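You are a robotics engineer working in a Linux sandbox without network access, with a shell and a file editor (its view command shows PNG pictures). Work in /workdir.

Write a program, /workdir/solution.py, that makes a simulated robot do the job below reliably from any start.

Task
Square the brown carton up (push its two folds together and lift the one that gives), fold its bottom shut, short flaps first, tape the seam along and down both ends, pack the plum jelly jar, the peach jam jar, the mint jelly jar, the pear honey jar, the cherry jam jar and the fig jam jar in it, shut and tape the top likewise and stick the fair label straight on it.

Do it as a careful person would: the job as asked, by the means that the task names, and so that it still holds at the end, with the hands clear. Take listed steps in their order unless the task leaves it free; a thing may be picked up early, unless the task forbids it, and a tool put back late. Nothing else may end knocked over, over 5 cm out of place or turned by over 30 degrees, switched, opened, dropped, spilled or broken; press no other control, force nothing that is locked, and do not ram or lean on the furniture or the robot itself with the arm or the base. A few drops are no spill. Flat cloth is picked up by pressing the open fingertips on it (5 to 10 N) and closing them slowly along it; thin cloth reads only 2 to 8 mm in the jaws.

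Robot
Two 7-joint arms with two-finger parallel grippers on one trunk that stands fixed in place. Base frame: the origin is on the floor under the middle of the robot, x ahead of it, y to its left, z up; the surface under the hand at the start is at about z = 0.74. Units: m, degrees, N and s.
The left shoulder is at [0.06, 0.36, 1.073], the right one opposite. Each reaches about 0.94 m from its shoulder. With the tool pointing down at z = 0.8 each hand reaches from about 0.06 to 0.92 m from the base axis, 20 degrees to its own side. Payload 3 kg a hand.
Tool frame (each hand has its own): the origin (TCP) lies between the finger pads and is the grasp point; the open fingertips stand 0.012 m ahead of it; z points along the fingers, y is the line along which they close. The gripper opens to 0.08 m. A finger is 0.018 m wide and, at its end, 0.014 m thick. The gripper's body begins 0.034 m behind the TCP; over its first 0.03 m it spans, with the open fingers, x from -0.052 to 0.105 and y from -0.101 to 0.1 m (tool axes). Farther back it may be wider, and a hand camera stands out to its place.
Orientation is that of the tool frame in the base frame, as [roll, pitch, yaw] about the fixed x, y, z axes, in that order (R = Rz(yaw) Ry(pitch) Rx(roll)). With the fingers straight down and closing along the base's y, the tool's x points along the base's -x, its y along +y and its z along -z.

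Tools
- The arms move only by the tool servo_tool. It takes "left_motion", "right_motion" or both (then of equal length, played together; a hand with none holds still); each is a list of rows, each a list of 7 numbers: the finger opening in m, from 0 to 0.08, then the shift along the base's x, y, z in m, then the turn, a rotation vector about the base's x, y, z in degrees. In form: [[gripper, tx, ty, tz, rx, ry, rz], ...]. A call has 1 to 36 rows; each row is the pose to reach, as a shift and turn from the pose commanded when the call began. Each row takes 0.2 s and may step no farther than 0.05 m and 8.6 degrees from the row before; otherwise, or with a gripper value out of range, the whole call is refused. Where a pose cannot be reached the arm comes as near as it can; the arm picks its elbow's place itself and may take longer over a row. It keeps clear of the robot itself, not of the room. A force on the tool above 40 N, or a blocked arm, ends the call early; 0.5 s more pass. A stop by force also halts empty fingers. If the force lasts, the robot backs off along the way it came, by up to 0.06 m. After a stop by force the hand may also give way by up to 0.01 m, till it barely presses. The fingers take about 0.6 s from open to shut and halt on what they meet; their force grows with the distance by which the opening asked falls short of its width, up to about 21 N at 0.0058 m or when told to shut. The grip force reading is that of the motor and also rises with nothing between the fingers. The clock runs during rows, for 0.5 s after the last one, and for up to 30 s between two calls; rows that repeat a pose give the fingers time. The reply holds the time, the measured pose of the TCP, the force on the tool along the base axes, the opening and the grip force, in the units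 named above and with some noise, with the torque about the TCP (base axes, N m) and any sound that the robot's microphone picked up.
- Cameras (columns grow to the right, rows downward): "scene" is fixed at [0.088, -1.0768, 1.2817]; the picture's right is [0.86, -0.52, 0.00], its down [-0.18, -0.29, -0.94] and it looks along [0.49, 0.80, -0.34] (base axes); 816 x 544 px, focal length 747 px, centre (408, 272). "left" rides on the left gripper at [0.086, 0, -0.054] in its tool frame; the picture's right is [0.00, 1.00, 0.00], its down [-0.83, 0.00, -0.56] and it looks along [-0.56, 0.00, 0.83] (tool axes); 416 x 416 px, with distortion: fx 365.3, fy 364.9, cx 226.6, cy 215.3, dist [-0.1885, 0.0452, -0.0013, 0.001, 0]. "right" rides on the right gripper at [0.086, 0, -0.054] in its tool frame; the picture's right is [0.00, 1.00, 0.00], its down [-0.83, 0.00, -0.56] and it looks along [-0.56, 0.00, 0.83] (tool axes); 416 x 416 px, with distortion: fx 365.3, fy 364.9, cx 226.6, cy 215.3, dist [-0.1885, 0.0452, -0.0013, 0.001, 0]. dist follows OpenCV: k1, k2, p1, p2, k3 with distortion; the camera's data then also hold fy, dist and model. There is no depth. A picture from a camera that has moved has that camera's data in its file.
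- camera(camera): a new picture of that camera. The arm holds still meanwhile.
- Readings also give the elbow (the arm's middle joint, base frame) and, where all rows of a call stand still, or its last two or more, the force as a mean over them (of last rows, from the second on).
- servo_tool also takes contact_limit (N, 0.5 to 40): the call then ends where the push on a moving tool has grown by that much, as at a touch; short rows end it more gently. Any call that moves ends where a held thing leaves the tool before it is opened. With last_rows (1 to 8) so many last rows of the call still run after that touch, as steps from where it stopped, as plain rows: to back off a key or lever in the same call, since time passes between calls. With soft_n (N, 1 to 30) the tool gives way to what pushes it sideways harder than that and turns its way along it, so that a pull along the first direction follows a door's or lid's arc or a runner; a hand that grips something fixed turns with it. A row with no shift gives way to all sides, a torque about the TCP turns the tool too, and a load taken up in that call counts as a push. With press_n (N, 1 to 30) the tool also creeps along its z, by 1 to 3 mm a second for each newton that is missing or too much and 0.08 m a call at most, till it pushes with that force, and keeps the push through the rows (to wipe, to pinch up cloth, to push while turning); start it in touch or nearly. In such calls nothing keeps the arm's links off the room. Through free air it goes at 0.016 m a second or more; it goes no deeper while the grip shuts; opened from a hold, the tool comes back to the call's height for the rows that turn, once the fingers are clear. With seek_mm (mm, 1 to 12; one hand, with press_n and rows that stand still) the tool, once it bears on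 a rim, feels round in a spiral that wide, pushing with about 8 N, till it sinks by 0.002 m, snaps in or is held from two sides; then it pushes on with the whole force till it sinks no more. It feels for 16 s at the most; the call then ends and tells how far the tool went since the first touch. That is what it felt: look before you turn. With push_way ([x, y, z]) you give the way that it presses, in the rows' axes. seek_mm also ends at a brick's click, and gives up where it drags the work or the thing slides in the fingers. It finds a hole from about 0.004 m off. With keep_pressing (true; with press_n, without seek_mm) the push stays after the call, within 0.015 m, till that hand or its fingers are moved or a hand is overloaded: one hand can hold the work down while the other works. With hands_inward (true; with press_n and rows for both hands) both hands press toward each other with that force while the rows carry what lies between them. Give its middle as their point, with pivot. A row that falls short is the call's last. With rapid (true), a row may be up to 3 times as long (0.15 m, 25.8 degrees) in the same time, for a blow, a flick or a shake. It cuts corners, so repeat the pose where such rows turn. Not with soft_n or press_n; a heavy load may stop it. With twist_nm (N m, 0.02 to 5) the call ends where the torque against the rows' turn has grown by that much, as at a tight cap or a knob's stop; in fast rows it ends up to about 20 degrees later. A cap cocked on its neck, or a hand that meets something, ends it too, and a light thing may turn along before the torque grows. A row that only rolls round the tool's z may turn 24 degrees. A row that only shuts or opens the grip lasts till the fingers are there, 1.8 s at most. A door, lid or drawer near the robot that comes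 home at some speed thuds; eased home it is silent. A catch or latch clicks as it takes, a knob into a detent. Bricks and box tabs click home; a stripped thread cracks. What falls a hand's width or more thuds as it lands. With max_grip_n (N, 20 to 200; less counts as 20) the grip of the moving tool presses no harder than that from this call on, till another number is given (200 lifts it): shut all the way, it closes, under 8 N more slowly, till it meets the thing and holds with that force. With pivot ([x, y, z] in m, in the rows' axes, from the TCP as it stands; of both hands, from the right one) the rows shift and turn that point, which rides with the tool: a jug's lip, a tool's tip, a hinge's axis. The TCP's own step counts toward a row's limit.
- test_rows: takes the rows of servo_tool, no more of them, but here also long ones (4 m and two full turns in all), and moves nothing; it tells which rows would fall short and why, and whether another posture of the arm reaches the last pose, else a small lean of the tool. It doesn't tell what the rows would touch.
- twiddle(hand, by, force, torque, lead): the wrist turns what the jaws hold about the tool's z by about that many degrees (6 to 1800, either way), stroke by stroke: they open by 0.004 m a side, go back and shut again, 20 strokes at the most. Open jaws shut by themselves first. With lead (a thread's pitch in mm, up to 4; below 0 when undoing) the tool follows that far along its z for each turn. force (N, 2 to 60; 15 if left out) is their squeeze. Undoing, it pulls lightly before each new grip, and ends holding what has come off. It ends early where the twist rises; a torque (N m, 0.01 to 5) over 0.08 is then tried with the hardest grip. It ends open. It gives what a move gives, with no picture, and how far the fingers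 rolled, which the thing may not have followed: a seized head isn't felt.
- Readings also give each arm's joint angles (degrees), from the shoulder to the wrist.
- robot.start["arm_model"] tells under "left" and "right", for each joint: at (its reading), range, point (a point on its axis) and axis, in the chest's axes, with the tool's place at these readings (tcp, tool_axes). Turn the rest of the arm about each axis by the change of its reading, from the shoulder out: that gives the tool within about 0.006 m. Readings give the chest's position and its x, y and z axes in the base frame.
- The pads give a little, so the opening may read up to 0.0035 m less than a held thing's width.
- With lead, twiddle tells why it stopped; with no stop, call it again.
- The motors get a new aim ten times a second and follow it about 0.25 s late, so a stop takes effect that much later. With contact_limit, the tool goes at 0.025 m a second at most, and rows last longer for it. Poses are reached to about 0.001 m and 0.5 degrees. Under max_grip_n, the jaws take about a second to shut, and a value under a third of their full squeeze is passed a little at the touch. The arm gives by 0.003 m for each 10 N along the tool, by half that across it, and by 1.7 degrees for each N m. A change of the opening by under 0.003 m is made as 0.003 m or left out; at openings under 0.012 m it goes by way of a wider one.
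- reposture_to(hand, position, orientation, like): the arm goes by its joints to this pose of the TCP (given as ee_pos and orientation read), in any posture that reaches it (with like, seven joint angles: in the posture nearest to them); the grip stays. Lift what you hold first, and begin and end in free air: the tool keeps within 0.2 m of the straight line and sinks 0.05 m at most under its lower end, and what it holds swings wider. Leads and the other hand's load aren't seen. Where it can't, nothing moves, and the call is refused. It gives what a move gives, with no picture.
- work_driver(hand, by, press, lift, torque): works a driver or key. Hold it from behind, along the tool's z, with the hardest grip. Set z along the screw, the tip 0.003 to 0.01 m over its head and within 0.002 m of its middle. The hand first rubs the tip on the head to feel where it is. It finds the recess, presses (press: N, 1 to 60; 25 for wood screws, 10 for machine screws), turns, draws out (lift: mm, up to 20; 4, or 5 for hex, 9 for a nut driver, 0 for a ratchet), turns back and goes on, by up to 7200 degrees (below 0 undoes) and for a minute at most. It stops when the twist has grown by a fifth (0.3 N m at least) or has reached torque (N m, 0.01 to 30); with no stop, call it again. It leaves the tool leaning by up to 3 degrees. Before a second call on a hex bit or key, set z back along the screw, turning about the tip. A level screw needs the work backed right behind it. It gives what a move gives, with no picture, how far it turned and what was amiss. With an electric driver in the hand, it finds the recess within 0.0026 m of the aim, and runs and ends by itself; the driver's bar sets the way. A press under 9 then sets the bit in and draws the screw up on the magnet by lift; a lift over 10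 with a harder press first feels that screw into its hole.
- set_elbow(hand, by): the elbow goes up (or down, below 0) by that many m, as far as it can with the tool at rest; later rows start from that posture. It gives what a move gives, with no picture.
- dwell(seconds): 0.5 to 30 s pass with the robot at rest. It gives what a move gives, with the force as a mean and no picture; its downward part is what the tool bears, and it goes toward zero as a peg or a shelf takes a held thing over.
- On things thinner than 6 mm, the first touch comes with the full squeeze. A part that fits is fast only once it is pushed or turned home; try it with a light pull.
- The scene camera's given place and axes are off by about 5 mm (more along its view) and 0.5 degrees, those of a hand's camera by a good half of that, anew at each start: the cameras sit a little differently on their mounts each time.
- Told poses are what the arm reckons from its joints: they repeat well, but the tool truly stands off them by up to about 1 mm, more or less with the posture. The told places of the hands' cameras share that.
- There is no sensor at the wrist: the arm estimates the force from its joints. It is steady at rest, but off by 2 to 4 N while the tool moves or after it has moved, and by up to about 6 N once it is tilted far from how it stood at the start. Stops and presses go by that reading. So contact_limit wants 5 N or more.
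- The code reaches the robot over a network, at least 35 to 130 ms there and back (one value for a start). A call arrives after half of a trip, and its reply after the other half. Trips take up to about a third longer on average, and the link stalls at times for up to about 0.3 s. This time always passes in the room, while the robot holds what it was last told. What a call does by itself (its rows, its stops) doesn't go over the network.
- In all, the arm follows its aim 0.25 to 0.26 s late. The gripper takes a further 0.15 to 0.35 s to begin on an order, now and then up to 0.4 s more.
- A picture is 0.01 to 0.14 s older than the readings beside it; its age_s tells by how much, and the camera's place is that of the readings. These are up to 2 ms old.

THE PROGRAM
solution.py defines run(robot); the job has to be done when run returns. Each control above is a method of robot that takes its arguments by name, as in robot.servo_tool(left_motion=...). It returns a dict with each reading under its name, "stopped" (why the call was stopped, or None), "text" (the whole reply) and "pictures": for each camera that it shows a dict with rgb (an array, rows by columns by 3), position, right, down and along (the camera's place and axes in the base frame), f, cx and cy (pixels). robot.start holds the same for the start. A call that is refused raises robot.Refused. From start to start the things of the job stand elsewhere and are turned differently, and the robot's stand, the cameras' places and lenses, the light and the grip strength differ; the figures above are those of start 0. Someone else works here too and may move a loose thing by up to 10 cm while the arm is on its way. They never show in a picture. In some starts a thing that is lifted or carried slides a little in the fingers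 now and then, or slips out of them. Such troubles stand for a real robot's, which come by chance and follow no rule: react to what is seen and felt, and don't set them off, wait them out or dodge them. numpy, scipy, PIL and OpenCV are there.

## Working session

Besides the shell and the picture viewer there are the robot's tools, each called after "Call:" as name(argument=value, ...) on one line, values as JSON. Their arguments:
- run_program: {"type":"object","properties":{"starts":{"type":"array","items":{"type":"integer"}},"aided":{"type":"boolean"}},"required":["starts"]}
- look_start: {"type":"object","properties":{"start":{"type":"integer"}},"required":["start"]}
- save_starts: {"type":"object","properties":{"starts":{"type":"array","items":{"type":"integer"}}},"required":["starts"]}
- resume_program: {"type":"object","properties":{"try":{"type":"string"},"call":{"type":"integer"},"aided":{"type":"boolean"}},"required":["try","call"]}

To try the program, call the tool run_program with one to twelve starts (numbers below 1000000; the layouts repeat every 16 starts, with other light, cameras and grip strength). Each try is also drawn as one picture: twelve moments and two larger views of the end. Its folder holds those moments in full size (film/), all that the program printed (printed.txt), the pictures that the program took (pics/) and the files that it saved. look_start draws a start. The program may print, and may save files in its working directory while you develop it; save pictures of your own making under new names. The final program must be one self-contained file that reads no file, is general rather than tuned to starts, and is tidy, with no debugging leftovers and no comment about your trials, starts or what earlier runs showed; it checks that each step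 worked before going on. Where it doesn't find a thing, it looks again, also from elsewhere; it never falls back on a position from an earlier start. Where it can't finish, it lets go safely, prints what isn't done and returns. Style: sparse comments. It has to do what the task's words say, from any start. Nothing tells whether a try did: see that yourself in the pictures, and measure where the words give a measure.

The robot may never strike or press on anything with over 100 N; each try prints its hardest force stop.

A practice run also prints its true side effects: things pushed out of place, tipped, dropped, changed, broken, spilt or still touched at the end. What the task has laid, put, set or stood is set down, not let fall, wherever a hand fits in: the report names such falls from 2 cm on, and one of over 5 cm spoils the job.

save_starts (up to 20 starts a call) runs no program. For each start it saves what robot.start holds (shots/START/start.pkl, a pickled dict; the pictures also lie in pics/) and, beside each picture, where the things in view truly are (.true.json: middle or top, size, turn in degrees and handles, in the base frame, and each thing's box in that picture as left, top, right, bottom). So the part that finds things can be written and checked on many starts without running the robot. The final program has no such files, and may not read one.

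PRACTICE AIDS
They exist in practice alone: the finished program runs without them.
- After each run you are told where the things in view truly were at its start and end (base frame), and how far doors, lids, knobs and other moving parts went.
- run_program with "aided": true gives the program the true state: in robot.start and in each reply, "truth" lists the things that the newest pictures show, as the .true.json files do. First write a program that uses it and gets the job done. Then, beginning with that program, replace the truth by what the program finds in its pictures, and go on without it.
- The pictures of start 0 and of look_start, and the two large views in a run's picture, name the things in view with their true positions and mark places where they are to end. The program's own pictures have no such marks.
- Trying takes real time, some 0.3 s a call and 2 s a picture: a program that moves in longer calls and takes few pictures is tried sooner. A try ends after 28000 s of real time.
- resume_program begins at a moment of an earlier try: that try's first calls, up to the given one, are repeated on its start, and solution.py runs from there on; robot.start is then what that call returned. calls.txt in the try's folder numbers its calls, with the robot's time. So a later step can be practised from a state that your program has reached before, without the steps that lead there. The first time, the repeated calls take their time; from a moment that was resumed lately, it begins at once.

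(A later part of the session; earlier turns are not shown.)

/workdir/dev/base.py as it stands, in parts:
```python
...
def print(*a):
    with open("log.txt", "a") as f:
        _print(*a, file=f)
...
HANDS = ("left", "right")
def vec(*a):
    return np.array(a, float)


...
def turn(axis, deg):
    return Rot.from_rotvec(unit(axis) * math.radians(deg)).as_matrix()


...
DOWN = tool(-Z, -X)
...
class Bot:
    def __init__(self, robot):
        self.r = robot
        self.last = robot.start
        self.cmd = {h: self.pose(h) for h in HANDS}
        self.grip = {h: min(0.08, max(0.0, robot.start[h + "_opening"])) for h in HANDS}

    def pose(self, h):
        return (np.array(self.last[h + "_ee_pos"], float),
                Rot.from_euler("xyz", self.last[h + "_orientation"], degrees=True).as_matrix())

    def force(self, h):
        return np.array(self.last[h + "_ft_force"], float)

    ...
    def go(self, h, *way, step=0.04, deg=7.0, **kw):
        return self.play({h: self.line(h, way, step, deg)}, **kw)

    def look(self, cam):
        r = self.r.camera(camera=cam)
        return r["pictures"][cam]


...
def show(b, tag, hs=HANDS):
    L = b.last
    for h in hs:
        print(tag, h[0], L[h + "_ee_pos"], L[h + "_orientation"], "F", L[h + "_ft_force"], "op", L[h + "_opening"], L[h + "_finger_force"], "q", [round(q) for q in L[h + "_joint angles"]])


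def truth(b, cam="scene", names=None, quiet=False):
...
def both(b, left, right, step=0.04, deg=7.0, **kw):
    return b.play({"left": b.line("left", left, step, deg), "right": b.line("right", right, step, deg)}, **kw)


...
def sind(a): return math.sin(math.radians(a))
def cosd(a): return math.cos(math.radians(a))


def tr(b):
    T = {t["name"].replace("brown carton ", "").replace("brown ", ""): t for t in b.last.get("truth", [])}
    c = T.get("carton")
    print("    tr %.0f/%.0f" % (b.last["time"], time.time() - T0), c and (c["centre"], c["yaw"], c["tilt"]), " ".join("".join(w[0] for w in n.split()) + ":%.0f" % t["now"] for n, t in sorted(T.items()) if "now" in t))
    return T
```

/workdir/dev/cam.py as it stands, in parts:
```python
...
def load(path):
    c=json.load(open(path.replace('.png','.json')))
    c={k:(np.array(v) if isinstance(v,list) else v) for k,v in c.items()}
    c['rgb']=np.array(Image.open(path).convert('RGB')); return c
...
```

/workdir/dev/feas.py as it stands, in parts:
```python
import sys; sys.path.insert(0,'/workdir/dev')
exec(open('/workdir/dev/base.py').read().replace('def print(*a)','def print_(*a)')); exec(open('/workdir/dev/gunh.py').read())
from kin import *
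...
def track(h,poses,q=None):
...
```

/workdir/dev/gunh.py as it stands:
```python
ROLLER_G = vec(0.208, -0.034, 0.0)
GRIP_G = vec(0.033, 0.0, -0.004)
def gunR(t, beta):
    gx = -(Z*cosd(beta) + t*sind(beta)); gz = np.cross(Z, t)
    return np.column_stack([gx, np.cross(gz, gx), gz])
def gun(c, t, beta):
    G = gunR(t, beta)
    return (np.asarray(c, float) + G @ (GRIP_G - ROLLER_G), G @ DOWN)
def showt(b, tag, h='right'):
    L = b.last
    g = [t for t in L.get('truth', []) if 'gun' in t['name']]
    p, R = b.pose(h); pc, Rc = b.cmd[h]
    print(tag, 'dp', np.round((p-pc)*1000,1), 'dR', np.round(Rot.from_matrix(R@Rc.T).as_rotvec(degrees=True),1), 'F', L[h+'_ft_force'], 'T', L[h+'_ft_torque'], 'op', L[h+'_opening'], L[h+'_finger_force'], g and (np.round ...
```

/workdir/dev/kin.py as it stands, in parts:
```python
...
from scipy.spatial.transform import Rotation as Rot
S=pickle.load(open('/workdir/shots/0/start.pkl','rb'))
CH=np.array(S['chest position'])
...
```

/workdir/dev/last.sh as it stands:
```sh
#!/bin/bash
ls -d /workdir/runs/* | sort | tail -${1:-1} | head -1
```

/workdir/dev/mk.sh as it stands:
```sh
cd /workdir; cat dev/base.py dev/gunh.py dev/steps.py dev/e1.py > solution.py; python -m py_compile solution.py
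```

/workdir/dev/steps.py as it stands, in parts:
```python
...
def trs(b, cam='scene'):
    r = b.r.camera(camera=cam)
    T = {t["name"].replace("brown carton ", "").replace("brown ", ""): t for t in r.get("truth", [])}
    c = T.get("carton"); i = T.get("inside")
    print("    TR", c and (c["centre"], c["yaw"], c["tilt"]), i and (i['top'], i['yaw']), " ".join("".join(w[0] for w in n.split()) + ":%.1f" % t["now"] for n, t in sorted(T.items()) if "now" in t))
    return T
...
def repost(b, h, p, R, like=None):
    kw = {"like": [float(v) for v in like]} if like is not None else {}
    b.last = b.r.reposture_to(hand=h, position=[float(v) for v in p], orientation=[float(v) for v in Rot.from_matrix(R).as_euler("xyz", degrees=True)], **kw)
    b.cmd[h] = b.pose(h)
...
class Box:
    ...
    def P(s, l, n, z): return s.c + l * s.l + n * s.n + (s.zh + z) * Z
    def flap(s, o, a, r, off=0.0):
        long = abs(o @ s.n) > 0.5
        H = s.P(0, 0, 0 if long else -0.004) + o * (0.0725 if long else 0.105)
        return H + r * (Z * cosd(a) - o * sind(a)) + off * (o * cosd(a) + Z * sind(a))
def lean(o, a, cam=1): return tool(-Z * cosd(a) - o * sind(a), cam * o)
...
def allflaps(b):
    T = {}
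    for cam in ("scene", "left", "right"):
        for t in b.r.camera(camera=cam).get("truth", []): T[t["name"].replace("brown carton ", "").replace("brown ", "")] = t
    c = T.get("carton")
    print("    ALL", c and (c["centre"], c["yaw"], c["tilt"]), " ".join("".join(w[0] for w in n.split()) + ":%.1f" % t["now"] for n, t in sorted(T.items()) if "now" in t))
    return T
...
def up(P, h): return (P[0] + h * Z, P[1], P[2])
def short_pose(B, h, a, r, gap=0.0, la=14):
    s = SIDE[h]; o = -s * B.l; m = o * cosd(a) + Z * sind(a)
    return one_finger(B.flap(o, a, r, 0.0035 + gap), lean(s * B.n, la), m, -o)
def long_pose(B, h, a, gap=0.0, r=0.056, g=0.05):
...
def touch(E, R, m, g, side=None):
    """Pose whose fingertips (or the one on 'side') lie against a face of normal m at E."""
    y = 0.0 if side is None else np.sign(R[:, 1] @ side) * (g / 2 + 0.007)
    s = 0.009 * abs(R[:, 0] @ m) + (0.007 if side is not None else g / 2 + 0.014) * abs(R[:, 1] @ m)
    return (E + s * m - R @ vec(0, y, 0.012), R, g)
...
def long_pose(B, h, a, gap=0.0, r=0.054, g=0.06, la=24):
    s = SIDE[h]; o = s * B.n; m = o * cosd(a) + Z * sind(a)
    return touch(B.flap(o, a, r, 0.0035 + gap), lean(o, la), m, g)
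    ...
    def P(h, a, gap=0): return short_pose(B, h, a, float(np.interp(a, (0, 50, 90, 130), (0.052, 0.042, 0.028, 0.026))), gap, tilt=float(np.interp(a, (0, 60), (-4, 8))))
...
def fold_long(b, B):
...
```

Call:
resume_program(try="024_start0", call=107, aided=true)

```text
start 0: the program ran to its end; ended at 223 s after 16 calls; force stops 0; side effects: none; picture: runs/025_start0/film.png
truly, at the start (base frame, m): brown carton middle [0.719, 0.002, 0.742], turned -93.0 degrees; plum jelly jar middle [0.672, 0.185, 0.772], turned -42.0 degrees; brown carton inside top [0.679, 0.004, 0.816], turned -93.0 degrees; peach jam jar middle [0.768, 0.168, 0.772], turned -33.0 degrees; mint jelly jar middle [0.875, 0.124, 0.772], turned -79.0 degrees; pear honey jar middle [0.666, -0.368, 0.772], turned -82.0 degrees; cherry jam jar middle [0.765, -0.307, 0.772], turned -82.0 degrees; fig jam jar middle [0.758, -0.384, 0.772], turned -98.0 degrees; fair label middle [0.89, 0.277, 0.815], turned -66.0 degrees; brown carton right bottom flap middle [0.632, -0.171, 0.744], turned to -0.0 degrees (shut 90.0, open 0.0); brown carton back bottom flap middle [0.63, -0.139, 0.751], turned to 0.0 degrees (shut 90.0, open 0.0); brown carton left bottom flap middle [0.642, 0.039, 0.748], turned to 0.0 degrees (shut 90.0, open 0.0); brown carton right wall middle [0.711, -0.175, 0.744], turned to 2.0 degrees (shut 90.0, open 0.0); brown carton left wall middle [0.72, 0.035, 0.748], turned to 2.0 degrees (shut 90.0, open 0.0); brown carton back wall middle [0.712, -0.142, 0.751], turned to 178.0 degrees (shut 90.0, open 0.0); label feeder middle [0.92, 0.29, 0.777], turned -66.0 degrees
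truly, at the end (base frame, m): brown carton middle [0.642, -0.15, 0.859], turned -16.0 degrees; plum jelly jar middle [0.76, 0.519, 0.772], turned -42.0 degrees; brown carton inside top [0.662, -0.078, 0.899], turned -16.0 degrees; peach jam jar middle [0.681, 0.52, 0.772], turned -33.0 degrees; mint jelly jar middle [0.601, 0.52, 0.772], turned -79.0 degrees; pear honey jar middle [0.746, -0.72, 0.772], turned -82.0 degrees; cherry jam jar middle [0.596, -0.72, 0.772], turned -83.0 degrees; fig jam jar middle [0.67, -0.72, 0.772], turned -158.0 degrees; fair label middle [0.89, 0.277, 0.815], turned -66.0 degrees; brown carton left bottom flap middle [0.595, -0.06, 0.899], turned to 93.4 degrees (shut 90.0, open 0.0); brown carton right bottom flap middle [0.73, -0.097, 0.899], turned to 92.4 degrees (shut 90.0, open 0.0); brown carton left wall middle [0.56, -0.049, 0.859], turned to 89.6 degrees (shut 90.0, open 0.0); brown carton right wall middle [0.766, -0.107, 0.859], turned to 89.6 degrees (shut 90.0, open 0.0); brown carton back bottom flap middle [0.683, -0.006, 0.942], turned to -1.4 degrees (shut 90.0, open 0.0); brown carton front bottom flap middle [0.642, -0.151, 0.942], turned to -1.4 degrees (shut 90.0, open 0.0); brown carton back wall middle [0.683, -0.007, 0.859], turned to 90.4 degrees (shut 90.0, open 0.0)
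truly, parts that move: brown carton right bottom flap turns from 90 (shut) to 0 (open) degrees: -0 at the start, -1.3 to 154.8 on the way, 92.4 at the end; brown carton back bottom flap turns from 90 (shut) to 0 (open) degrees: 0 at the start, -2.4 to 0 on the way, -1.4 at the end; brown carton left bottom flap turns from 90 (shut) to 0 (open) degrees: 0 at the start, 0 to 156.3 on the way, 93.4 at the end; brown carton right wall turns from 90 (shut) to 0 (open) degrees: 2 at the start, 2 to 89.6 on the way, 89.6 at the end; brown carton left wall turns from 90 (shut) to 0 (open) degrees: 2 at the start, 2 to 89.6 on the way, 89.6 at the end; brown carton back wall turns from 90 (shut) to 0 (open) degrees: 178 at the start, 90.4 to 178 on the way, 90.4 at the end; brown carton front bottom flap turns from 90 (shut) to 0 (open) degrees: -0 at the start, -2 to -0 on the way, -1.4 at the end; brown carton back top flap turns from 90 (shut) to 0 (open) degrees: -0 at the start, -0.1 to 0.7 on the way, 0.4 at the end
```

```bash
cd /workdir; d=$(sh dev/last.sh); cut -c1-150 $d/log.txt; tail -1 $d/calls.txt
```

```text
k0 l [0.543, -0.0395, 0.8939] [171.1, 9.4, 71.8] F [3.3, 0.9, 7.6] op 0.08 0.6 q [24, 24, 15, 119, 0, 26, -70]
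k0 r [0.784, -0.116, 0.896] [171.7, 9.9, -108.9] F [-0.4, 0.2, 8.2] op 0.0798 1.4 q [10, 53, 9, 65, 7, 64, -59]
    tr 209/50 ([0.637, -0.147, 0.859], -18.0, 90) bbf:-1 fbf:-1 lbf:126 ltf:1 lw:87 rbf:124 rtf:-0 rw:87
k1 l [0.5425, -0.0396, 0.8898] [171.1, 9.4, 71.8] F [1.1, 1.2, 7.3] op 0.08 0.9 q [24, 24, 15, 120, 0, 26, -70]
k1 r [0.7839, -0.1162, 0.8915] [171.7, 9.8, -108.9] F [0.3, -0.3, 6.2] op 0.08 0.9 q [10, 53, 9, 65, 7, 64, -59]
    tr 209/51 ([0.637, -0.147, 0.859], -18.0, 90) bbf:-1 fbf:-1 lbf:133 ltf:1 lw:87 rbf:132 rtf:-0 rw:87
k2 l [0.5426, -0.0398, 0.8854] [171.2, 9.5, 71.8] F [2.1, 1.0, 6.2] op 0.08 0.8 q [24, 25, 15, 119, 0, 25, -70]
k2 r [0.7831, -0.1157, 0.8857] [171.7, 9.8, -108.9] F [-1.5, 0.3, 4.6] op 0.08 1.3 q [10, 53, 9, 65, 7, 64, -59]
    tr 210/53 ([0.637, -0.147, 0.859], -18.0, 90) bbf:-1 fbf:-1 lbf:139 ltf:1 lw:87 rbf:139 rtf:-0 rw:87
k3 l [0.5424, -0.04, 0.8802] [171.3, 9.4, 71.8] F [2.7, 0.8, 4.6] op 0.08 0.7 q [25, 25, 14, 119, 0, 25, -70]
k3 r [0.7832, -0.1157, 0.8816] [171.8, 9.8, -108.9] F [0.2, 0.1, 4.6] op 0.08 0.7 q [10, 53, 9, 65, 7, 63, -59]
    tr 211/55 ([0.637, -0.147, 0.859], -18.0, 90) bbf:-1 fbf:-1 lbf:145 ltf:1 lw:87 rbf:144 rtf:-0 rw:87
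k4 l [0.5424, -0.0391, 0.8761] [171.4, 9.5, 71.8] F [2.7, -0.6, 4.4] op 0.08 0.5 q [24, 26, 14, 119, 0, 24, -70]
k4 r [0.7834, -0.1152, 0.8767] [171.8, 9.8, -108.9] F [-0.8, 1.4, 3.1] op 0.08 0.9 q [11, 54, 9, 65, 6, 63, -59]
    tr 212/56 ([0.637, -0.147, 0.859], -18.0, 90) bbf:-1 fbf:-1 lbf:149 ltf:1 lw:87 rbf:148 rtf:-0 rw:87
k5 l [0.542, -0.0395, 0.8712] [171.4, 9.5, 71.8] F [2.1, -0.1, 3.8] op 0.08 0.7 q [25, 26, 14, 119, -1, 24, -70]
k5 r [0.7831, -0.1157, 0.8726] [171.8, 9.8, -108.9] F [-1.0, 0.1, 3.3] op 0.08 1.2 q [11, 54, 9, 66, 6, 62, -59]
    tr 213/58 ([0.637, -0.147, 0.859], -18.0, 90) bbf:-1 fbf:-1 lbf:153 ltf:1 lw:87 rbf:151 rtf:-0 rw:87
k6 l [0.5422, -0.0392, 0.8666] [171.6, 9.4, 71.8] F [1.2, 0.0, 4.4] op 0.08 0.6 q [25, 27, 14, 119, -1, 24, -70]
k6 r [0.7841, -0.1161, 0.8686] [171.9, 9.8, -108.9] F [-2.1, 0.8, 3.9] op 0.08 0.9 q [11, 55, 8, 65, 6, 62, -59]
    tr 214/60 ([0.637, -0.147, 0.859], -18.0, 90) bbf:-1 fbf:-1 lbf:155 ltf:1 lw:87 rbf:154 rtf:-0 rw:87
    ALL ([0.637, -0.147, 0.859], -18.0, 90) bbf:-1.4 btf:0.7 bw:92.7 fbf:-1.4 ftf:0.5 lbf:155.7 ltf:0.9 lw:87.3 rbf:154.5 rtf:-0.2 rw:87.3
held l [0.5413, -0.0392, 0.8662] [171.7, 9.4, 71.8] F [1.4, 0.5, 3.6] op 0.08 0.4 q [25, 27, 14, 119, -1, 24, -70]
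held r [0.784, -0.1166, 0.8678] [172.0, 9.7, -108.8] F [-2.1, 0.3, 2.4] op 0.08 0.7 q [11, 54, 8, 65, 6, 62, -59]
    tr 218/71 ([0.637, -0.148, 0.859], -18.0, 90) bbf:-1 bw:93 fbf:-1 ftf:1 lbf:156 ltf:1 lw:87 rbf:155 rtf:-0 rw:87
    ALL ([0.642, -0.15, 0.859], -16.0, 90) bbf:-1.4 bw:90.4 fbf:-1.4 lbf:93.4 ltf:0.9 lw:89.6 rbf:92.4 rw:89.6
    tr 223/78 ([0.642, -0.15, 0.859], -16.0, 90) bbf:-1 bw:90 fbf:-1 lbf:93 lw:90 rbf:92 rw:90
123 223.3 s dwell
```

```bash
cd /workdir
cat > dev/e1.py <<'EOF'
def run(robot):
    b = Bot(robot)
    B = Box((0.6627,-0.0782), -16.2, 0.905)
    def run(f, **kw): return both(b, f('left'), f('right'), **kw)
    fold_long(b,B)
    for a in (91,94,97,100):
        run(lambda h:[long_pose(B,h,a)]); show(b,'a%d'%a); tr(b)
        if max(np.linalg.norm(b.force(h)) for h in HANDS)>16: break
    b.last=robot.dwell(seconds=8); show(b,'held'); tr(b)
    run(lambda h:[long_pose(B,h,k) for k in (80,70,60,50)]+[up(long_pose(B,h,50,0.01),0.08)]); allflaps(b)
    b.last=robot.dwell(seconds=1); tr(b)
EOF
sh dev/mk.sh
```

```text
(no output)
```

Call:
resume_program(try="025_start0", call=123, aided=true)

```text
start 0: the program ran to its end; ended at 251 s after 21 calls; force stops 0; side effects: none; picture: runs/026_start0/film.png
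truly, at the start (base frame, m): brown carton middle [0.719, 0.002, 0.742], turned -93.0 degrees; plum jelly jar middle [0.672, 0.185, 0.772], turned -42.0 degrees; brown carton inside top [0.679, 0.004, 0.816], turned -93.0 degrees; peach jam jar middle [0.768, 0.168, 0.772], turned -33.0 degrees; mint jelly jar middle [0.875, 0.124, 0.772], turned -79.0 degrees; pear honey jar middle [0.666, -0.368, 0.772], turned -82.0 degrees; cherry jam jar middle [0.765, -0.307, 0.772], turned -82.0 degrees; fig jam jar middle [0.758, -0.384, 0.772], turned -98.0 degrees; fair label middle [0.89, 0.277, 0.815], turned -66.0 degrees; brown carton right bottom flap middle [0.632, -0.171, 0.744], turned to -0.0 degrees (shut 90.0, open 0.0); brown carton back bottom flap middle [0.63, -0.139, 0.751], turned to 0.0 degrees (shut 90.0, open 0.0); brown carton left bottom flap middle [0.642, 0.039, 0.748], turned to 0.0 degrees (shut 90.0, open 0.0); brown carton right wall middle [0.711, -0.175, 0.744], turned to 2.0 degrees (shut 90.0, open 0.0); brown carton left wall middle [0.72, 0.035, 0.748], turned to 2.0 degrees (shut 90.0, open 0.0); brown carton back wall middle [0.712, -0.142, 0.751], turned to 178.0 degrees (shut 90.0, open 0.0); label feeder middle [0.92, 0.29, 0.777], turned -66.0 degrees
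truly, at the end (base frame, m): brown carton middle [0.641, -0.15, 0.859], turned -16.0 degrees; plum jelly jar middle [0.76, 0.519, 0.772], turned -42.0 degrees; brown carton inside top [0.661, -0.079, 0.899], turned -16.0 degrees; peach jam jar middle [0.681, 0.52, 0.772], turned -33.0 degrees; mint jelly jar middle [0.601, 0.52, 0.772], turned -79.0 degrees; pear honey jar middle [0.746, -0.72, 0.772], turned -82.0 degrees; cherry jam jar middle [0.596, -0.72, 0.772], turned -83.0 degrees; fig jam jar middle [0.67, -0.72, 0.772], turned -158.0 degrees; fair label middle [0.89, 0.277, 0.815], turned -66.0 degrees; brown carton back bottom flap middle [0.675, -0.036, 0.927], turned to 53.0 degrees (shut 90.0, open 0.0); brown carton front bottom flap middle [0.649, -0.122, 0.927], turned to 53.1 degrees (shut 90.0, open 0.0); brown carton right bottom flap middle [0.729, -0.097, 0.899], turned to 92.4 degrees (shut 90.0, open 0.0); brown carton left bottom flap middle [0.594, -0.06, 0.899], turned to 93.3 degrees (shut 90.0, open 0.0); brown carton back wall middle [0.683, -0.007, 0.859], turned to 90.8 degrees (shut 90.0, open 0.0); brown carton right wall middle [0.765, -0.108, 0.859], turned to 89.2 degrees (shut 90.0, open 0.0); brown carton left wall middle [0.559, -0.049, 0.859], turned to 89.2 degrees (shut 90.0, open 0.0)
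truly, parts that move: brown carton right bottom flap turns from 90 (shut) to 0 (open) degrees: -0 at the start, -0 to 154.8 on the way, 92.4 at the end; brown carton back bottom flap turns from 90 (shut) to 0 (open) degrees: 0 at the start, -1.4 to 90.5 on the way, 53 at the end; brown carton left bottom flap turns from 90 (shut) to 0 (open) degrees: 0 at the start, 0 to 156.3 on the way, 93.3 at the end; brown carton right wall turns from 90 (shut) to 0 (open) degrees: 2 at the start, 2 to 89.6 on the way, 89.2 at the end; brown carton left wall turns from 90 (shut) to 0 (open) degrees: 2 at the start, 2 to 89.6 on the way, 89.2 at the end; brown carton back wall turns from 90 (shut) to 0 (open) degrees: 178 at the start, 90.4 to 178 on the way, 90.8 at the end; brown carton left top flap turns from 90 (shut) to 0 (open) degrees: 0.9 at the start, 0.9 to 0.9 on the way, 0.9 at the end; brown carton right top flap turns from 90 (shut) to 0 (open) degrees: -0.2 at the start, -0.2 to -0.2 on the way, -0.2 at the end
```

```bash
cd /workdir; d=$(sh dev/last.sh); cut -c1-150 $d/log.txt; tail -1 $d/calls.txt
```

```text
long l [0.6907, 0.0163, 0.9702] [-179.9, 24.2, 74.0] F [-0.6, 1.1, 1.0] op 0.0596 0.0 q [11, 35, 16, 87, 18, 57, -92]
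long r [0.6351, -0.1734, 0.9706] [179.8, 24.2, -106.2] F [0.2, -0.8, 0.8] op 0.0594 0.1 q [-1, 13, 16, 122, 30, 37, -82]
a10 l [0.6858, -0.0011, 0.971] [-179.9, 24.0, 74.1] F [0.6, 6.0, 1.1] op 0.0596 0.0 q [12, 36, 16, 86, 17, 57, -90]
a10 r [0.6408, -0.1545, 0.9714] [179.6, 24.0, -106.3] F [-1.6, -6.0, -0.2] op 0.0594 0.0 q [0, 14, 17, 120, 28, 37, -79]
    tr 227/37 ([0.642, -0.15, 0.859], -16.0, 90) bbf:8 bw:90 fbf:9 ftf:1 lbf:93 ltf:1 lw:90 rbf:92 rw:90
a20 l [0.683, -0.0103, 0.9704] [-179.9, 24.0, 74.1] F [2.0, 7.2, 2.8] op 0.0596 0.1 q [13, 36, 16, 86, 17, 56, -89]
a20 r [0.6443, -0.1457, 0.9719] [179.8, 24.0, -106.2] F [-1.0, -7.9, 1.9] op 0.0594 0.1 q [1, 15, 17, 119, 27, 36, -78]
    tr 228/41 ([0.642, -0.15, 0.859], -16.0, 90) bbf:17 bw:90 fbf:18 ftf:1 lbf:93 lw:90 rbf:92 rtf:-0 rw:90
a30 l [0.6805, -0.0195, 0.9683] [180.0, 24.0, 74.1] F [0.9, 7.3, 3.1] op 0.0596 0.0 q [14, 36, 17, 85, 17, 56, -88]
a30 r [0.6467, -0.1354, 0.9685] [179.8, 24.1, -106.3] F [-0.6, -6.9, 2.6] op 0.0594 0.0 q [2, 16, 17, 118, 27, 36, -77]
    tr 229/44 ([0.642, -0.15, 0.859], -16.0, 90) bbf:27 bw:90 fbf:28 ftf:1 lbf:93 lw:90 rbf:92 rtf:-0 rw:90
a45 l [0.6769, -0.0333, 0.9591] [180.0, 24.0, 74.1] F [0.4, 7.3, 1.7] op 0.0596 0.0 q [15, 38, 17, 85, 16, 54, -87]
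a45 r [0.6504, -0.1222, 0.9596] [179.7, 24.0, -106.4] F [-0.8, -7.5, 1.8] op 0.0594 0.1 q [3, 18, 17, 117, 26, 35, -75]
    tr 230/48 ([0.642, -0.15, 0.859], -16.0, 90) bbf:42 bw:91 fbf:43 ftf:1 lbf:93 lw:89 rbf:92 rtf:-0 rw:89
a60 l [0.674, -0.044, 0.9476] [180.0, 24.0, 74.1] F [0.6, 6.8, 1.9] op 0.0596 0.0 q [16, 39, 17, 85, 16, 53, -87]
a60 r [0.6539, -0.1113, 0.9486] [179.8, 24.1, -106.3] F [-0.7, -7.0, 1.7] op 0.0594 0.1 q [6, 20, 15, 116, 27, 34, -75]
    tr 232/52 ([0.642, -0.15, 0.859], -16.0, 90) bbf:57 bw:91 fbf:57 ftf:1 lbf:93 lw:89 rbf:92 rtf:-0 rw:89
a75 l [0.6722, -0.0499, 0.9379] [-180.0, 24.2, 74.1] F [-0.2, 8.5, 6.3] op 0.0596 0.0 q [11, 41, 24, 85, 10, 51, -83]
a75 r [0.6554, -0.1053, 0.9376] [179.8, 24.2, -106.3] F [-1.9, -7.4, 7.0] op 0.0594 0.0 q [6, 22, 15, 115, 27, 32, -75]
    tr 233/56 ([0.642, -0.15, 0.859], -16.0, 90) bbf:68 bw:90 fbf:69 ftf:1 lbf:93 lw:90 rbf:92 rtf:-0 rw:90
a88 l [0.6723, -0.051, 0.929] [179.9, 25.3, 74.0] F [0.6, 12.6, 8.5] op 0.0598 0.4 q [3, 45, 34, 85, 2, 50, -80]
a88 r [0.6565, -0.1038, 0.9285] [179.9, 25.4, -106.1] F [-4.6, -10.3, 6.6] op 0.059 0.1 q [6, 23, 16, 115, 29, 30, -77]
    tr 235/60 ([0.642, -0.15, 0.859], -16.0, 90) bbf:80 bw:90 fbf:81 ftf:1 lbf:93 lw:90 rbf:92 rtf:-0 rw:90
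    ALL ([0.642, -0.15, 0.859], -16.0, 90) bbf:80.0 bw:90.5 fbf:81.1 ftf:1.1 lbf:93.4 lw:89.5 rbf:92.4 rtf:-0.2 rw:89.5
a91 l [0.6724, -0.0518, 0.9259] [179.9, 25.5, 74.1] F [2.3, 14.1, 7.0] op 0.0598 0.4 q [2, 46, 36, 85, 0, 49, -78]
a91 r [0.657, -0.1039, 0.9254] [-180.0, 25.6, -106.1] F [-5.1, -11.3, 4.9] op 0.0592 0.1 q [5, 24, 16, 115, 29, 30, -78]
    tr 236/64 ([0.642, -0.15, 0.859], -16.0, 90) bbf:84 bw:90 fbf:85 ftf:1 lbf:93 lw:90 rtf:-0
a94 l [0.6726, -0.0519, 0.9239] [179.9, 25.6, 74.0] F [1.2, 13.7, 6.7] op 0.0598 0.1 q [1, 47, 38, 85, -2, 49, -78]
a94 r [0.657, -0.104, 0.9233] [179.9, 25.6, -106.1] F [-3.6, -12.0, 6.6] op 0.0594 0.0 q [5, 24, 17, 115, 29, 30, -78]
    tr 237/65 ([0.642, -0.15, 0.859], -16.0, 90) bbf:87 bw:90 fbf:88 ftf:1 lbf:93 lw:90 rtf:-0
a97 l [0.6724, -0.0518, 0.9213] [179.9, 25.7, 74.1] F [3.1, 13.1, 6.8] op 0.0598 0.6 q [1, 47, 38, 85, -2, 49, -78]
a97 r [0.6571, -0.1037, 0.9209] [-180.0, 25.7, -106.1] F [-3.0, -10.8, 5.6] op 0.0594 0.0 q [5, 24, 17, 115, 29, 30, -78]
    tr 238/66 ([0.642, -0.15, 0.859], -16.0, 90) bbf:90 bw:90 fbf:90 ftf:1 lbf:93 lw:90 rtf:-0
a100 l [0.6725, -0.0515, 0.921] [179.8, 25.8, 74.1] F [1.2, 13.5, 10.7] op 0.0598 0.5 q [0, 48, 39, 85, -3, 49, -77]
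a100 r [0.6572, -0.1035, 0.9207] [180.0, 25.5, -106.1] F [-4.3, -11.7, 10.3] op 0.0594 0.1 q [5, 24, 17, 115, 29, 30, -78]
    tr 238/68 ([0.642, -0.15, 0.859], -16.0, 90) bbf:90 bw:90 fbf:90 ftf:1 lbf:93 lw:90 rtf:-0
held l [0.6725, -0.0515, 0.9209] [179.9, 25.9, 74.1] F [1.6, 13.7, 10.4] op 0.0598 0.1 q [0, 48, 39, 85, -3, 49, -77]
held r [0.6572, -0.1034, 0.9207] [180.0, 25.5, -106.1] F [-3.8, -11.3, 10.1] op 0.0594 0.1 q [5, 24, 16, 115, 29, 30, -78]
    tr 247/81 ([0.642, -0.15, 0.859], -16.0, 90) bbf:90 bw:90 fbf:90 ftf:1 lbf:93 lw:90 rtf:-0
    ALL ([0.641, -0.15, 0.859], -16.0, 90) bbf:53.0 bw:90.8 fbf:53.1 ftf:1.0 lbf:93.3 ltf:0.9 lw:89.2 rbf:92.4 rtf:-0.2 rw:89.2
    tr 251/89 ([0.641, -0.15, 0.859], -16.0, 90) bbf:53 bw:91 fbf:53 lbf:93 lw:89 rbf:92 rw:89
144 250.9 s dwell
```

```bash
cd /workdir
python - <<'EOF'
import json
T=json.load(open('/workdir/runs/014_start0/truth.json'))
print([t for t in (T.values() if isinstance(T,dict) else T) if 'gun' in t['name'] or 'tape' in t['name']])
s=open('/workdir/dev/steps.py').read()
s=s.replace("o * (0.0725 if long else 0.105)","o * (0.0745 if long else 0.107)").replace("0.0035 + gap","0.00175 + gap")
s+='''
def take_gun(b, g):
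    G = turn(Z, g['yaw']); o = vec(*g['centre']) - G @ vec(0.068, 0.015, 0)
    p = o + G @ vec(0.033, 0, 0); p[2] = 0.764
    b.go('right', (p + 0.12 * Z, G @ DOWN, 0.036), (p + 0.03 * Z,), step=0.05, deg=8.5); b.go('right', (p,), step=0.015)
    b.go('right', (None, None, 0.0)); showt(b, 'grip')
    b.go('right', (p + 0.25 * Z,), step=0.03); showt(b, 'lifted')
    return p, G
def roller(B, l, z, beta): return gun(B.P(l, 0, z), -B.l, beta)
def astride(B, l, z, la=20, g=0.05): return touch(B.P(l, 0, z), lean(-B.l, la), Z, g)
def beside(B, l, z, la=38, g=0.07): return touch(B.P(l, 0.056, z), lean(B.n, la), Z, g)
'''
open('/workdir/dev/steps.py','w').write(s)
EOF
```

```text
[{'name': 'red tape gun', 'centre': [0.729, -0.516, 0.769], 'size': [0.307, 0.125, 0.058], 'yaw': -7.0, 'tilt': 0, 'foot_top_z': [0.74, 0.798], 'handles': [[0.634, -0.522, 0.769]]}]
```

```bash
cd /workdir; cat > dev/e1.py <<'EOF'
def run(robot):
    b = Bot(robot)
    B = Box((0.662,-0.0785), -16.2, 0.905); TOP=0.0018; END=0.1088; r=0.012
    b.go('left',(b.cmd['left'][0]+vec(-0.03,0.1,0.05),))
    take_gun(b,dict(centre=[0.729,-0.516,0.769],yaw=-7))
    P=roller(B,END+0.04,0.03,-5)
    b.go('right',(vec(0.70,-0.35,1.12),))
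    repost(b,'right',P[0],P[1],[-15,45,16,84,98,64,48]); show(b,'rep',['right']); showt(b,'rep'); trs(b)
    b.go('left',up(astride(B,-0.065,0.04),0.04),astride(B,-0.065,0.04))
    b.go('left',astride(B,-0.065,TOP-0.003),step=0.008); show(b,'hold',['left']); allflaps(b)
    b.go('right',roller(B,END+r+0.015,-0.045,-5))
    for d in (0.005,0.002,0,-0.002,-0.004):
        b.go('right',roller(B,END+r+d,-0.045,-5)); showt(b,'wall%.3f'%d); tr(b)
    b.last=robot.dwell(seconds=1); show(b,'dw'); trs(b)
    for z in (-0.03,-0.015,0.0):
        b.go('right',roller(B,END+r-0.004,z,-5),step=0.005); showt(b,'up%.3f'%z); tr(b)
    for a in (30,60,90):
        b.go('right',roller(B,END+(r-0.004)*cosd(a),TOP+(r-0.004)*sind(a),-5+a/9),step=0.005); showt(b,'corner%d'%a); tr(b)
    for l in (0.09,0.07):
        b.go('right',roller(B,l,TOP+r-0.004,5),step=0.005); showt(b,'top%.3f'%l); tr(b)
    allflaps(b)
    b.last=robot.dwell(seconds=0.5)
EOF
sh dev/mk.sh
```

```text
(no output)
```

Call:
resume_program(try="026_start0", call=144, aided=true)

```text
start 0: the program crashed; ended at 262 s after 7 calls; force stops 0; side effects: fair gun is still touched; picture: runs/027_start0/film.png
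truly, at the start (base frame, m): brown carton middle [0.719, 0.002, 0.742], turned -93.0 degrees; plum jelly jar middle [0.672, 0.185, 0.772], turned -42.0 degrees; brown carton inside top [0.679, 0.004, 0.816], turned -93.0 degrees; peach jam jar middle [0.768, 0.168, 0.772], turned -33.0 degrees; mint jelly jar middle [0.875, 0.124, 0.772], turned -79.0 degrees; pear honey jar middle [0.666, -0.368, 0.772], turned -82.0 degrees; cherry jam jar middle [0.765, -0.307, 0.772], turned -82.0 degrees; fig jam jar middle [0.758, -0.384, 0.772], turned -98.0 degrees; fair label middle [0.89, 0.277, 0.815], turned -66.0 degrees; brown carton right bottom flap middle [0.632, -0.171, 0.744], turned to -0.0 degrees (shut 90.0, open 0.0); brown carton back bottom flap middle [0.63, -0.139, 0.751], turned to 0.0 degrees (shut 90.0, open 0.0); brown carton left bottom flap middle [0.642, 0.039, 0.748], turned to 0.0 degrees (shut 90.0, open 0.0); brown carton right wall middle [0.711, -0.175, 0.744], turned to 2.0 degrees (shut 90.0, open 0.0); brown carton left wall middle [0.72, 0.035, 0.748], turned to 2.0 degrees (shut 90.0, open 0.0); brown carton back wall middle [0.712, -0.142, 0.751], turned to 178.0 degrees (shut 90.0, open 0.0); label feeder middle [0.92, 0.29, 0.777], turned -66.0 degrees
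truly, at the end (base frame, m): brown carton middle [0.641, -0.15, 0.859], turned -16.0 degrees; plum jelly jar middle [0.76, 0.519, 0.772], turned -42.0 degrees; brown carton inside top [0.661, -0.079, 0.899], turned -16.0 degrees; peach jam jar middle [0.681, 0.52, 0.772], turned -33.0 degrees; mint jelly jar middle [0.601, 0.52, 0.772], turned -79.0 degrees; pear honey jar middle [0.746, -0.72, 0.772], turned -82.0 degrees; cherry jam jar middle [0.596, -0.72, 0.772], turned -83.0 degrees; fig jam jar middle [0.67, -0.72, 0.772], turned -158.0 degrees; red tape gun middle [0.737, -0.337, 1.114], turned -7.0 degrees; brown carton back bottom flap middle [0.675, -0.036, 0.927], turned to 53.0 degrees (shut 90.0, open 0.0); brown carton left bottom flap middle [0.594, -0.06, 0.899], turned to 93.3 degrees (shut 90.0, open 0.0); brown carton back wall middle [0.683, -0.007, 0.859], turned to 90.8 degrees (shut 90.0, open 0.0); brown carton front bottom flap middle [0.649, -0.122, 0.927], turned to 53.1 degrees (shut 90.0, open 0.0); brown carton right bottom flap middle [0.729, -0.097, 0.899], turned to 92.4 degrees (shut 90.0, open 0.0); brown carton left wall middle [0.559, -0.049, 0.859], turned to 89.2 degrees (shut 90.0, open 0.0); brown carton right wall middle [0.765, -0.108, 0.859], turned to 89.2 degrees (shut 90.0, open 0.0)
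truly, parts that move: brown carton right bottom flap turns from 90 (shut) to 0 (open) degrees: -0 at the start, -0 to 92.5 on the way, 92.4 at the end; brown carton back bottom flap turns from 90 (shut) to 0 (open) degrees: 0 at the start, -1.4 to 90.5 on the way, 53 at the end; brown carton left bottom flap turns from 90 (shut) to 0 (open) degrees: 0 at the start, 0 to 93.4 on the way, 93.3 at the end; brown carton right wall turns from 90 (shut) to 0 (open) degrees: 2 at the start, 2 to 89.6 on the way, 89.2 at the end; brown carton left wall turns from 90 (shut) to 0 (open) degrees: 2 at the start, 2 to 89.6 on the way, 89.2 at the end; brown carton back wall turns from 90 (shut) to 0 (open) degrees: 178 at the start, 90.4 to 178 on the way, 90.8 at the end; brown carton front bottom flap turns from 90 (shut) to 0 (open) degrees: -1.4 at the start, -1.4 to 90.5 on the way, 53.1 at the end
Traceback (most recent call last):
  File "solution.py", line 356, in run
    repost(b,'right',P[0],P[1],[-15,45,16,84,98,64,48]); show(b,'rep',['right']); showt(b,'rep'); trs(b)
    ~~~~~~^^^^^^^^^^^^^^^^^^^^^^^^^^^^^^^^^^^^^^^^^^^^^
  File "solution.py", line 261, in repost
    b.last = b.r.reposture_to(hand=h, position=[float(v) for v in p], orientation=[float(v) for v in Rot.from_matrix(R).as_euler("xyz", degrees=True)], **kw)
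             ~~~~~~~~~~~~~~~~^^^^^^^^^^^^^^^^^^^^^^^^^^^^^^^^^^^^^^^^^^^^^^^^^^^^^^^^^^^^^^^^^^^^^^^^^^^^^^^^^^^^^^^^^^^^^^^^^^^^^^^^^^^^^^^^^^^^^^^^^^^^^^^^
Refused: it found no way there; nothing moved
```

```bash
cd /workdir; d=$(sh dev/last.sh); cut -c1-170 $d/log.txt; tail -1 $d/calls.txt
```

```text
grip dp [ 0.1  0.1 -0.1] dR [-0.1  0.1  0.1] F [-1.0, 0.0, 1.9] T [0.42, 0.11, -0.11] op 0.0221 21.0 (array([-0.0357,  0.0169, -0.0052]), -7.0, 0)
lifted dp [-0.5  0.4 -0.5] dR [-0.3  0.7  0.2] F [0.2, 0.4, -4.6] T [0.13, 0.23, -0.11] op 0.0221 20.9 (array([-0.0355,  0.0165,  0.006 ]), -7.0, 16)
150 262.0 s servo_tool
```

```bash
cd /workdir
python - <<'EOF'
s=open('/workdir/dev/gunh.py').read()
s=s.replace("G @ DOWN)","G @ turn(Y, -16) @ DOWN)")
open('/workdir/dev/gunh.py','w').write(s)
EOF
cat > /tmp/f2.py <<'EOF'
exec(open('/workdir/dev/feas.py').read()); exec(open('/workdir/dev/steps.py').read())
def tape(B,b0=-5):
    t=-B.l; r=0.012; L=0.1085
    return [(vec(0.70,-0.35,1.12),DOWN),gun(B.P(L+r+0.03,0,0.03),t,b0),gun(B.P(L+r,0,-0.045),t,b0),gun(B.P(L+r,0,0.015),t,0),gun(B.P(0.05,0,0.015),t,15),gun(B.P(-L,0,0.015),t,30),gun(B.P(-L-r,0,-0.0),t,55),gun(B.P(-L-r,0,-0.05),t,55)]
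for b0 in (-5,-20,-35):
  for zh in (0.905,0.838):
    B=Box((0.662,-0.0785),-16.2,zh); T=tape(B,b0)
    w,q=track('right',T); print(b0,zh,w,q[1],q[2],q[-1],T[2][0])
EOF
python /tmp/f2.py
```

```text
-5 0.905 (13, 5, 7) [ 6. 44. -1. 67. 82. 66. 79.] [ 4. 42.  4. 78. 84. 62. 69.] [115. -16. -80. 152. 151.  47. -56.] [ 0.826  -0.122   1.0314]
-5 0.838 (12, 5, 6) [ 4. 48.  3. 68. 82. 64. 73.] [ 3. 48.  5. 77. 86. 61. 63.] [  3.  10.  32. 153. 152.  62. -52.] [ 0.826  -0.122   0.9644]
-20 0.905 (9, 4, 1) [ -3.  67.  20.  34.  59.  70. 107.] [ 6. 56. -3. 58. 84. 72. 90.] [116. -17. -80. 152. 151.  46. -57.] [ 0.867  -0.1339  1.0128]
-20 0.838 (12, 4, 1) [ -1.  69.  14.  37.  66.  69. 100.] [ 5. 63. -1. 56. 84. 70. 86.] [  5.  10.  30. 153. 152.  62. -52.] [ 0.867  -0.1339  0.9458]
-35 0.905 (-31, 7, 1) [ -3.  73.  19.  28.  61.  69. 119.] [ -9.  82.  49.  28.  31.  67. 119.] [115. -16. -80. 152. 151.  47. -56.] [ 0.902  -0.1441  0.9839]
-35 0.838 (-31, 7, 1) [ -9.  82.  49.  28.  31.  64. 119.] [-12.  93.  71.  28.   7.  64. 119.] [  3.  10.  32. 153. 152.  62. -52.] [ 0.902  -0.1441  0.9169]
```

```bash
cd /workdir; python - <<'EOF'
s=open('dev/e1.py').read()
i=s.index("    b.go('left',(b.cmd"); j=s.index("    b.go('left',up(astride")
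s=s[:i]+"""    b.grip['right']=0
    P=roller(B,END+0.035,0.04,0)
    b.go('right',up(P,0.03),P,deg=6); show(b,'rep',['right']); showt(b,'rep'); trs(b)
"""+s[j:]
open('dev/e1.py','w').write(s)
EOF
sh dev/mk.sh
```

```text
(no output)
```

Call:
resume_program(try="027_start0", call=150, aided=true)

```text
start 0: the program crashed; ended at 262 s after 0 calls; force stops 0; side effects: fair gun is still touched; picture: runs/028_start0/film.png
truly, at the start (base frame, m): brown carton middle [0.719, 0.002, 0.742], turned -93.0 degrees; plum jelly jar middle [0.672, 0.185, 0.772], turned -42.0 degrees; brown carton inside top [0.679, 0.004, 0.816], turned -93.0 degrees; peach jam jar middle [0.768, 0.168, 0.772], turned -33.0 degrees; mint jelly jar middle [0.875, 0.124, 0.772], turned -79.0 degrees; pear honey jar middle [0.666, -0.368, 0.772], turned -82.0 degrees; cherry jam jar middle [0.765, -0.307, 0.772], turned -82.0 degrees; fig jam jar middle [0.758, -0.384, 0.772], turned -98.0 degrees; fair label middle [0.89, 0.277, 0.815], turned -66.0 degrees; brown carton right bottom flap middle [0.632, -0.171, 0.744], turned to -0.0 degrees (shut 90.0, open 0.0); brown carton back bottom flap middle [0.63, -0.139, 0.751], turned to 0.0 degrees (shut 90.0, open 0.0); brown carton left bottom flap middle [0.642, 0.039, 0.748], turned to 0.0 degrees (shut 90.0, open 0.0); brown carton right wall middle [0.711, -0.175, 0.744], turned to 2.0 degrees (shut 90.0, open 0.0); brown carton left wall middle [0.72, 0.035, 0.748], turned to 2.0 degrees (shut 90.0, open 0.0); brown carton back wall middle [0.712, -0.142, 0.751], turned to 178.0 degrees (shut 90.0, open 0.0); label feeder middle [0.92, 0.29, 0.777], turned -66.0 degrees
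truly, at the end (base frame, m): brown carton middle [0.641, -0.15, 0.859], turned -16.0 degrees; plum jelly jar middle [0.76, 0.519, 0.772], turned -42.0 degrees; brown carton inside top [0.661, -0.079, 0.899], turned -16.0 degrees; peach jam jar middle [0.681, 0.52, 0.772], turned -33.0 degrees; mint jelly jar middle [0.601, 0.52, 0.772], turned -79.0 degrees; pear honey jar middle [0.746, -0.72, 0.772], turned -82.0 degrees; cherry jam jar middle [0.596, -0.72, 0.772], turned -83.0 degrees; fig jam jar middle [0.67, -0.72, 0.772], turned -158.0 degrees; red tape gun middle [0.737, -0.337, 1.114], turned -7.0 degrees; brown carton back bottom flap middle [0.675, -0.036, 0.927], turned to 53.0 degrees (shut 90.0, open 0.0); brown carton left bottom flap middle [0.594, -0.06, 0.899], turned to 93.3 degrees (shut 90.0, open 0.0); brown carton back wall middle [0.683, -0.007, 0.859], turned to 90.8 degrees (shut 90.0, open 0.0); brown carton front bottom flap middle [0.649, -0.122, 0.927], turned to 53.1 degrees (shut 90.0, open 0.0); brown carton right bottom flap middle [0.729, -0.097, 0.899], turned to 92.4 degrees (shut 90.0, open 0.0); brown carton left wall middle [0.559, -0.049, 0.859], turned to 89.2 degrees (shut 90.0, open 0.0); brown carton right wall middle [0.765, -0.108, 0.859], turned to 89.2 degrees (shut 90.0, open 0.0)
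truly, parts that move: brown carton right bottom flap turns from 90 (shut) to 0 (open) degrees: -0 at the start, -0 to 92.4 on the way, 92.4 at the end; brown carton back bottom flap turns from 90 (shut) to 0 (open) degrees: 0 at the start, 0 to 53 on the way, 53 at the end; brown carton left bottom flap turns from 90 (shut) to 0 (open) degrees: 0 at the start, 0 to 93.3 on the way, 93.3 at the end; brown carton right wall turns from 90 (shut) to 0 (open) degrees: 2 at the start, 2 to 89.2 on the way, 89.2 at the end; brown carton left wall turns from 90 (shut) to 0 (open) degrees: 2 at the start, 2 to 89.2 on the way, 89.2 at the end; brown carton back wall turns from 90 (shut) to 0 (open) degrees: 178 at the start, 90.8 to 178 on the way, 90.8 at the end; brown carton front bottom flap turns from 90 (shut) to 0 (open) degrees: 53.1 at the start, 53.1 to 53.1 on the way, 53.1 at the end
Traceback (most recent call last):
  File "solution.py", line 354, in run
    b.go('right',up(P,0.03),P,deg=6); show(b,'rep',['right']); showt(b,'rep'); trs(b)
                 ~~^^^^^^^^
  File "solution.py", line 290, in up
    def up(P, h): return (P[0] + h * Z, P[1], P[2])
                                              ~^^^
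IndexError: tuple index out of range
```

```bash
cd /workdir; d=$(sh dev/last.sh); cut -c1-170 $d/log.txt; tail -1 $d/calls.txt
```

```text
150 262.0 s servo_toolcut: /workdir/runs/028_start0/log.txt: No such file or directory
```

```bash
cd /workdir; sed -i 's/^def up(P, h): .*/def up(P, h): return (P[0] + h * Z,) + tuple(P[1:])/' dev/steps.py
cat > dev/mock.py <<'EOF'
"""Smoke test: runs solution.py against a robot that follows every row exactly (no physics)."""
import sys, os, pickle, json, runpy, numpy as np, tempfile
from scipy.spatial.transform import Rotation as Rot
S=pickle.load(open('/workdir/shots/0/start.pkl','rb'))
TRUTH=json.load(open('/workdir/runs/014_start0/truth.json')); TRUTH=list(TRUTH.values()) if isinstance(TRUTH,dict) else TRUTH
class Refused(Exception): pass
class Robot:
    Refused=Refused
    def __init__(s):
        s.start=dict(S,truth=TRUTH); s.st=dict(s.start); s.n=0
    def rep(s,dt=0):
        s.n+=1; s.st=dict(s.st,time=s.st['time']+dt,text='',stopped=None); return s.st
    def servo_tool(s,left_motion=None,right_motion=None,**kw):
        s.st=dict(s.st)
        for h,m in (('left',left_motion),('right',right_motion)):
            if m is None: continue
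            assert 1<=len(m)<=36; n=len(m); p=np.zeros(7)
            for r in m:
                r=np.array(r); assert 0<=r[0]<=0.08, r
                assert np.linalg.norm(r[1:4]-p[1:4])<=0.0501*(3 if kw.get('rapid') else 1),(h,'step',r,p)
                assert np.degrees((Rot.from_rotvec(r[4:],degrees=True)*Rot.from_rotvec(p[4:],degrees=True).inv()).magnitude())<=8.61,(h,'turn'); p=r
            s.st[h+'_ee_pos']=list(np.round(np.array(s.st[h+'_ee_pos'])+p[1:4],4)); s.st[h+'_opening']=p[0]
            s.st[h+'_orientation']=list((Rot.from_rotvec(p[4:],degrees=True)*Rot.from_euler('xyz',s.st[h+'_orientation'],degrees=True)).as_euler('xyz',degrees=True))
        return s.rep(0.2*n+0.6)
    def reposture_to(s,hand,position,orientation,like=None):
        s.st=dict(s.st); s.st[hand+'_ee_pos']=position; s.st[hand+'_orientation']=orientation; return s.rep(4)
    def dwell(s,seconds): return s.rep(seconds)
    def set_elbow(s,hand,by): return s.rep(1)
    def camera(s,camera): return dict(pictures={camera:S['pictures'][camera]},truth=TRUTH,text='')
os.chdir(tempfile.mkdtemp()); r=Robot(); runpy.run_path('/workdir/solution.py')['run'](r); print('mock ok: calls',r.n,'time',round(r.st['time']))
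EOF
echo 'cd /workdir; cat dev/base.py dev/gunh.py dev/steps.py dev/e1.py > solution.py; python dev/mock.py 2>&1 | tail -4' > dev/mk.sh; sh dev/mk.sh
```

```text
mock ok: calls 19 time 27
```

Call:
resume_program(try="027_start0", call=150, aided=true)

```text
start 0: the program ran to its end; ended at 294 s after 27 calls; force stops 0; side effects: fair carton back bottom is still touched; fair carton front bottom is still touched; fair gun is still touched; picture: runs/029_start0/film.png
truly, at the start (base frame, m): brown carton middle [0.719, 0.002, 0.742], turned -93.0 degrees; plum jelly jar middle [0.672, 0.185, 0.772], turned -42.0 degrees; brown carton inside top [0.679, 0.004, 0.816], turned -93.0 degrees; peach jam jar middle [0.768, 0.168, 0.772], turned -33.0 degrees; mint jelly jar middle [0.875, 0.124, 0.772], turned -79.0 degrees; pear honey jar middle [0.666, -0.368, 0.772], turned -82.0 degrees; cherry jam jar middle [0.765, -0.307, 0.772], turned -82.0 degrees; fig jam jar middle [0.758, -0.384, 0.772], turned -98.0 degrees; fair label middle [0.89, 0.277, 0.815], turned -66.0 degrees; brown carton right bottom flap middle [0.632, -0.171, 0.744], turned to -0.0 degrees (shut 90.0, open 0.0); brown carton back bottom flap middle [0.63, -0.139, 0.751], turned to 0.0 degrees (shut 90.0, open 0.0); brown carton left bottom flap middle [0.642, 0.039, 0.748], turned to 0.0 degrees (shut 90.0, open 0.0); brown carton right wall middle [0.711, -0.175, 0.744], turned to 2.0 degrees (shut 90.0, open 0.0); brown carton left wall middle [0.72, 0.035, 0.748], turned to 2.0 degrees (shut 90.0, open 0.0); brown carton back wall middle [0.712, -0.142, 0.751], turned to 178.0 degrees (shut 90.0, open 0.0); label feeder middle [0.92, 0.29, 0.777], turned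 -66.0 degrees
truly, at the end (base frame, m): brown carton middle [0.64, -0.15, 0.859], turned -16.0 degrees; plum jelly jar middle [0.76, 0.519, 0.772], turned -42.0 degrees; brown carton inside top [0.661, -0.079, 0.899], turned -16.0 degrees; peach jam jar middle [0.681, 0.52, 0.772], turned -33.0 degrees; mint jelly jar middle [0.601, 0.52, 0.772], turned -79.0 degrees; pear honey jar middle [0.746, -0.72, 0.772], turned -82.0 degrees; cherry jam jar middle [0.596, -0.72, 0.772], turned -83.0 degrees; fig jam jar middle [0.67, -0.72, 0.772], turned -158.0 degrees; fair label middle [0.89, 0.277, 0.815], turned -66.0 degrees; brown carton left bottom flap middle [0.594, -0.06, 0.899], turned to 93.3 degrees (shut 90.0, open 0.0); red tape gun middle [0.776, -0.112, 1.062], turned -19.0 degrees; brown carton left wall middle [0.559, -0.049, 0.859], turned to 89.5 degrees (shut 90.0, open 0.0); brown carton front bottom flap middle [0.65, -0.115, 0.906], turned to 87.6 degrees (shut 90.0, open 0.0); brown carton back bottom flap middle [0.672, -0.043, 0.906], turned to 87.6 degrees (shut 90.0, open 0.0); brown carton back wall middle [0.683, -0.008, 0.859], turned to 90.5 degrees (shut 90.0, open 0.0); brown carton right bottom flap middle [0.728, -0.099, 0.899], turned to 92.3 degrees (shut 90.0, open 0.0)
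truly, parts that move: brown carton right bottom flap turns from 90 (shut) to 0 (open) degrees: -0 at the start, -0 to 92.4 on the way, 92.3 at the end; brown carton back bottom flap turns from 90 (shut) to 0 (open) degrees: 0 at the start, 0 to 87.6 on the way, 87.6 at the end; brown carton left bottom flap turns from 90 (shut) to 0 (open) degrees: 0 at the start, 0 to 93.3 on the way, 93.3 at the end; brown carton right wall turns from 90 (shut) to 0 (open) degrees: 2 at the start, 2 to 89.3 on the way, 89.3 at the end; brown carton left wall turns from 90 (shut) to 0 (open) degrees: 2 at the start, 2 to 89.5 on the way, 89.5 at the end; brown carton back wall turns from 90 (shut) to 0 (open) degrees: 178 at the start, 90.5 to 178 on the way, 90.5 at the end; brown carton front bottom flap turns from 90 (shut) to 0 (open) degrees: 53.1 at the start, 53.1 to 87.7 on the way, 87.6 at the end; brown carton back top flap turns from 90 (shut) to 0 (open) degrees: 0.5 at the start, 0.5 to 0.5 on the way, 0.5 at the end
```

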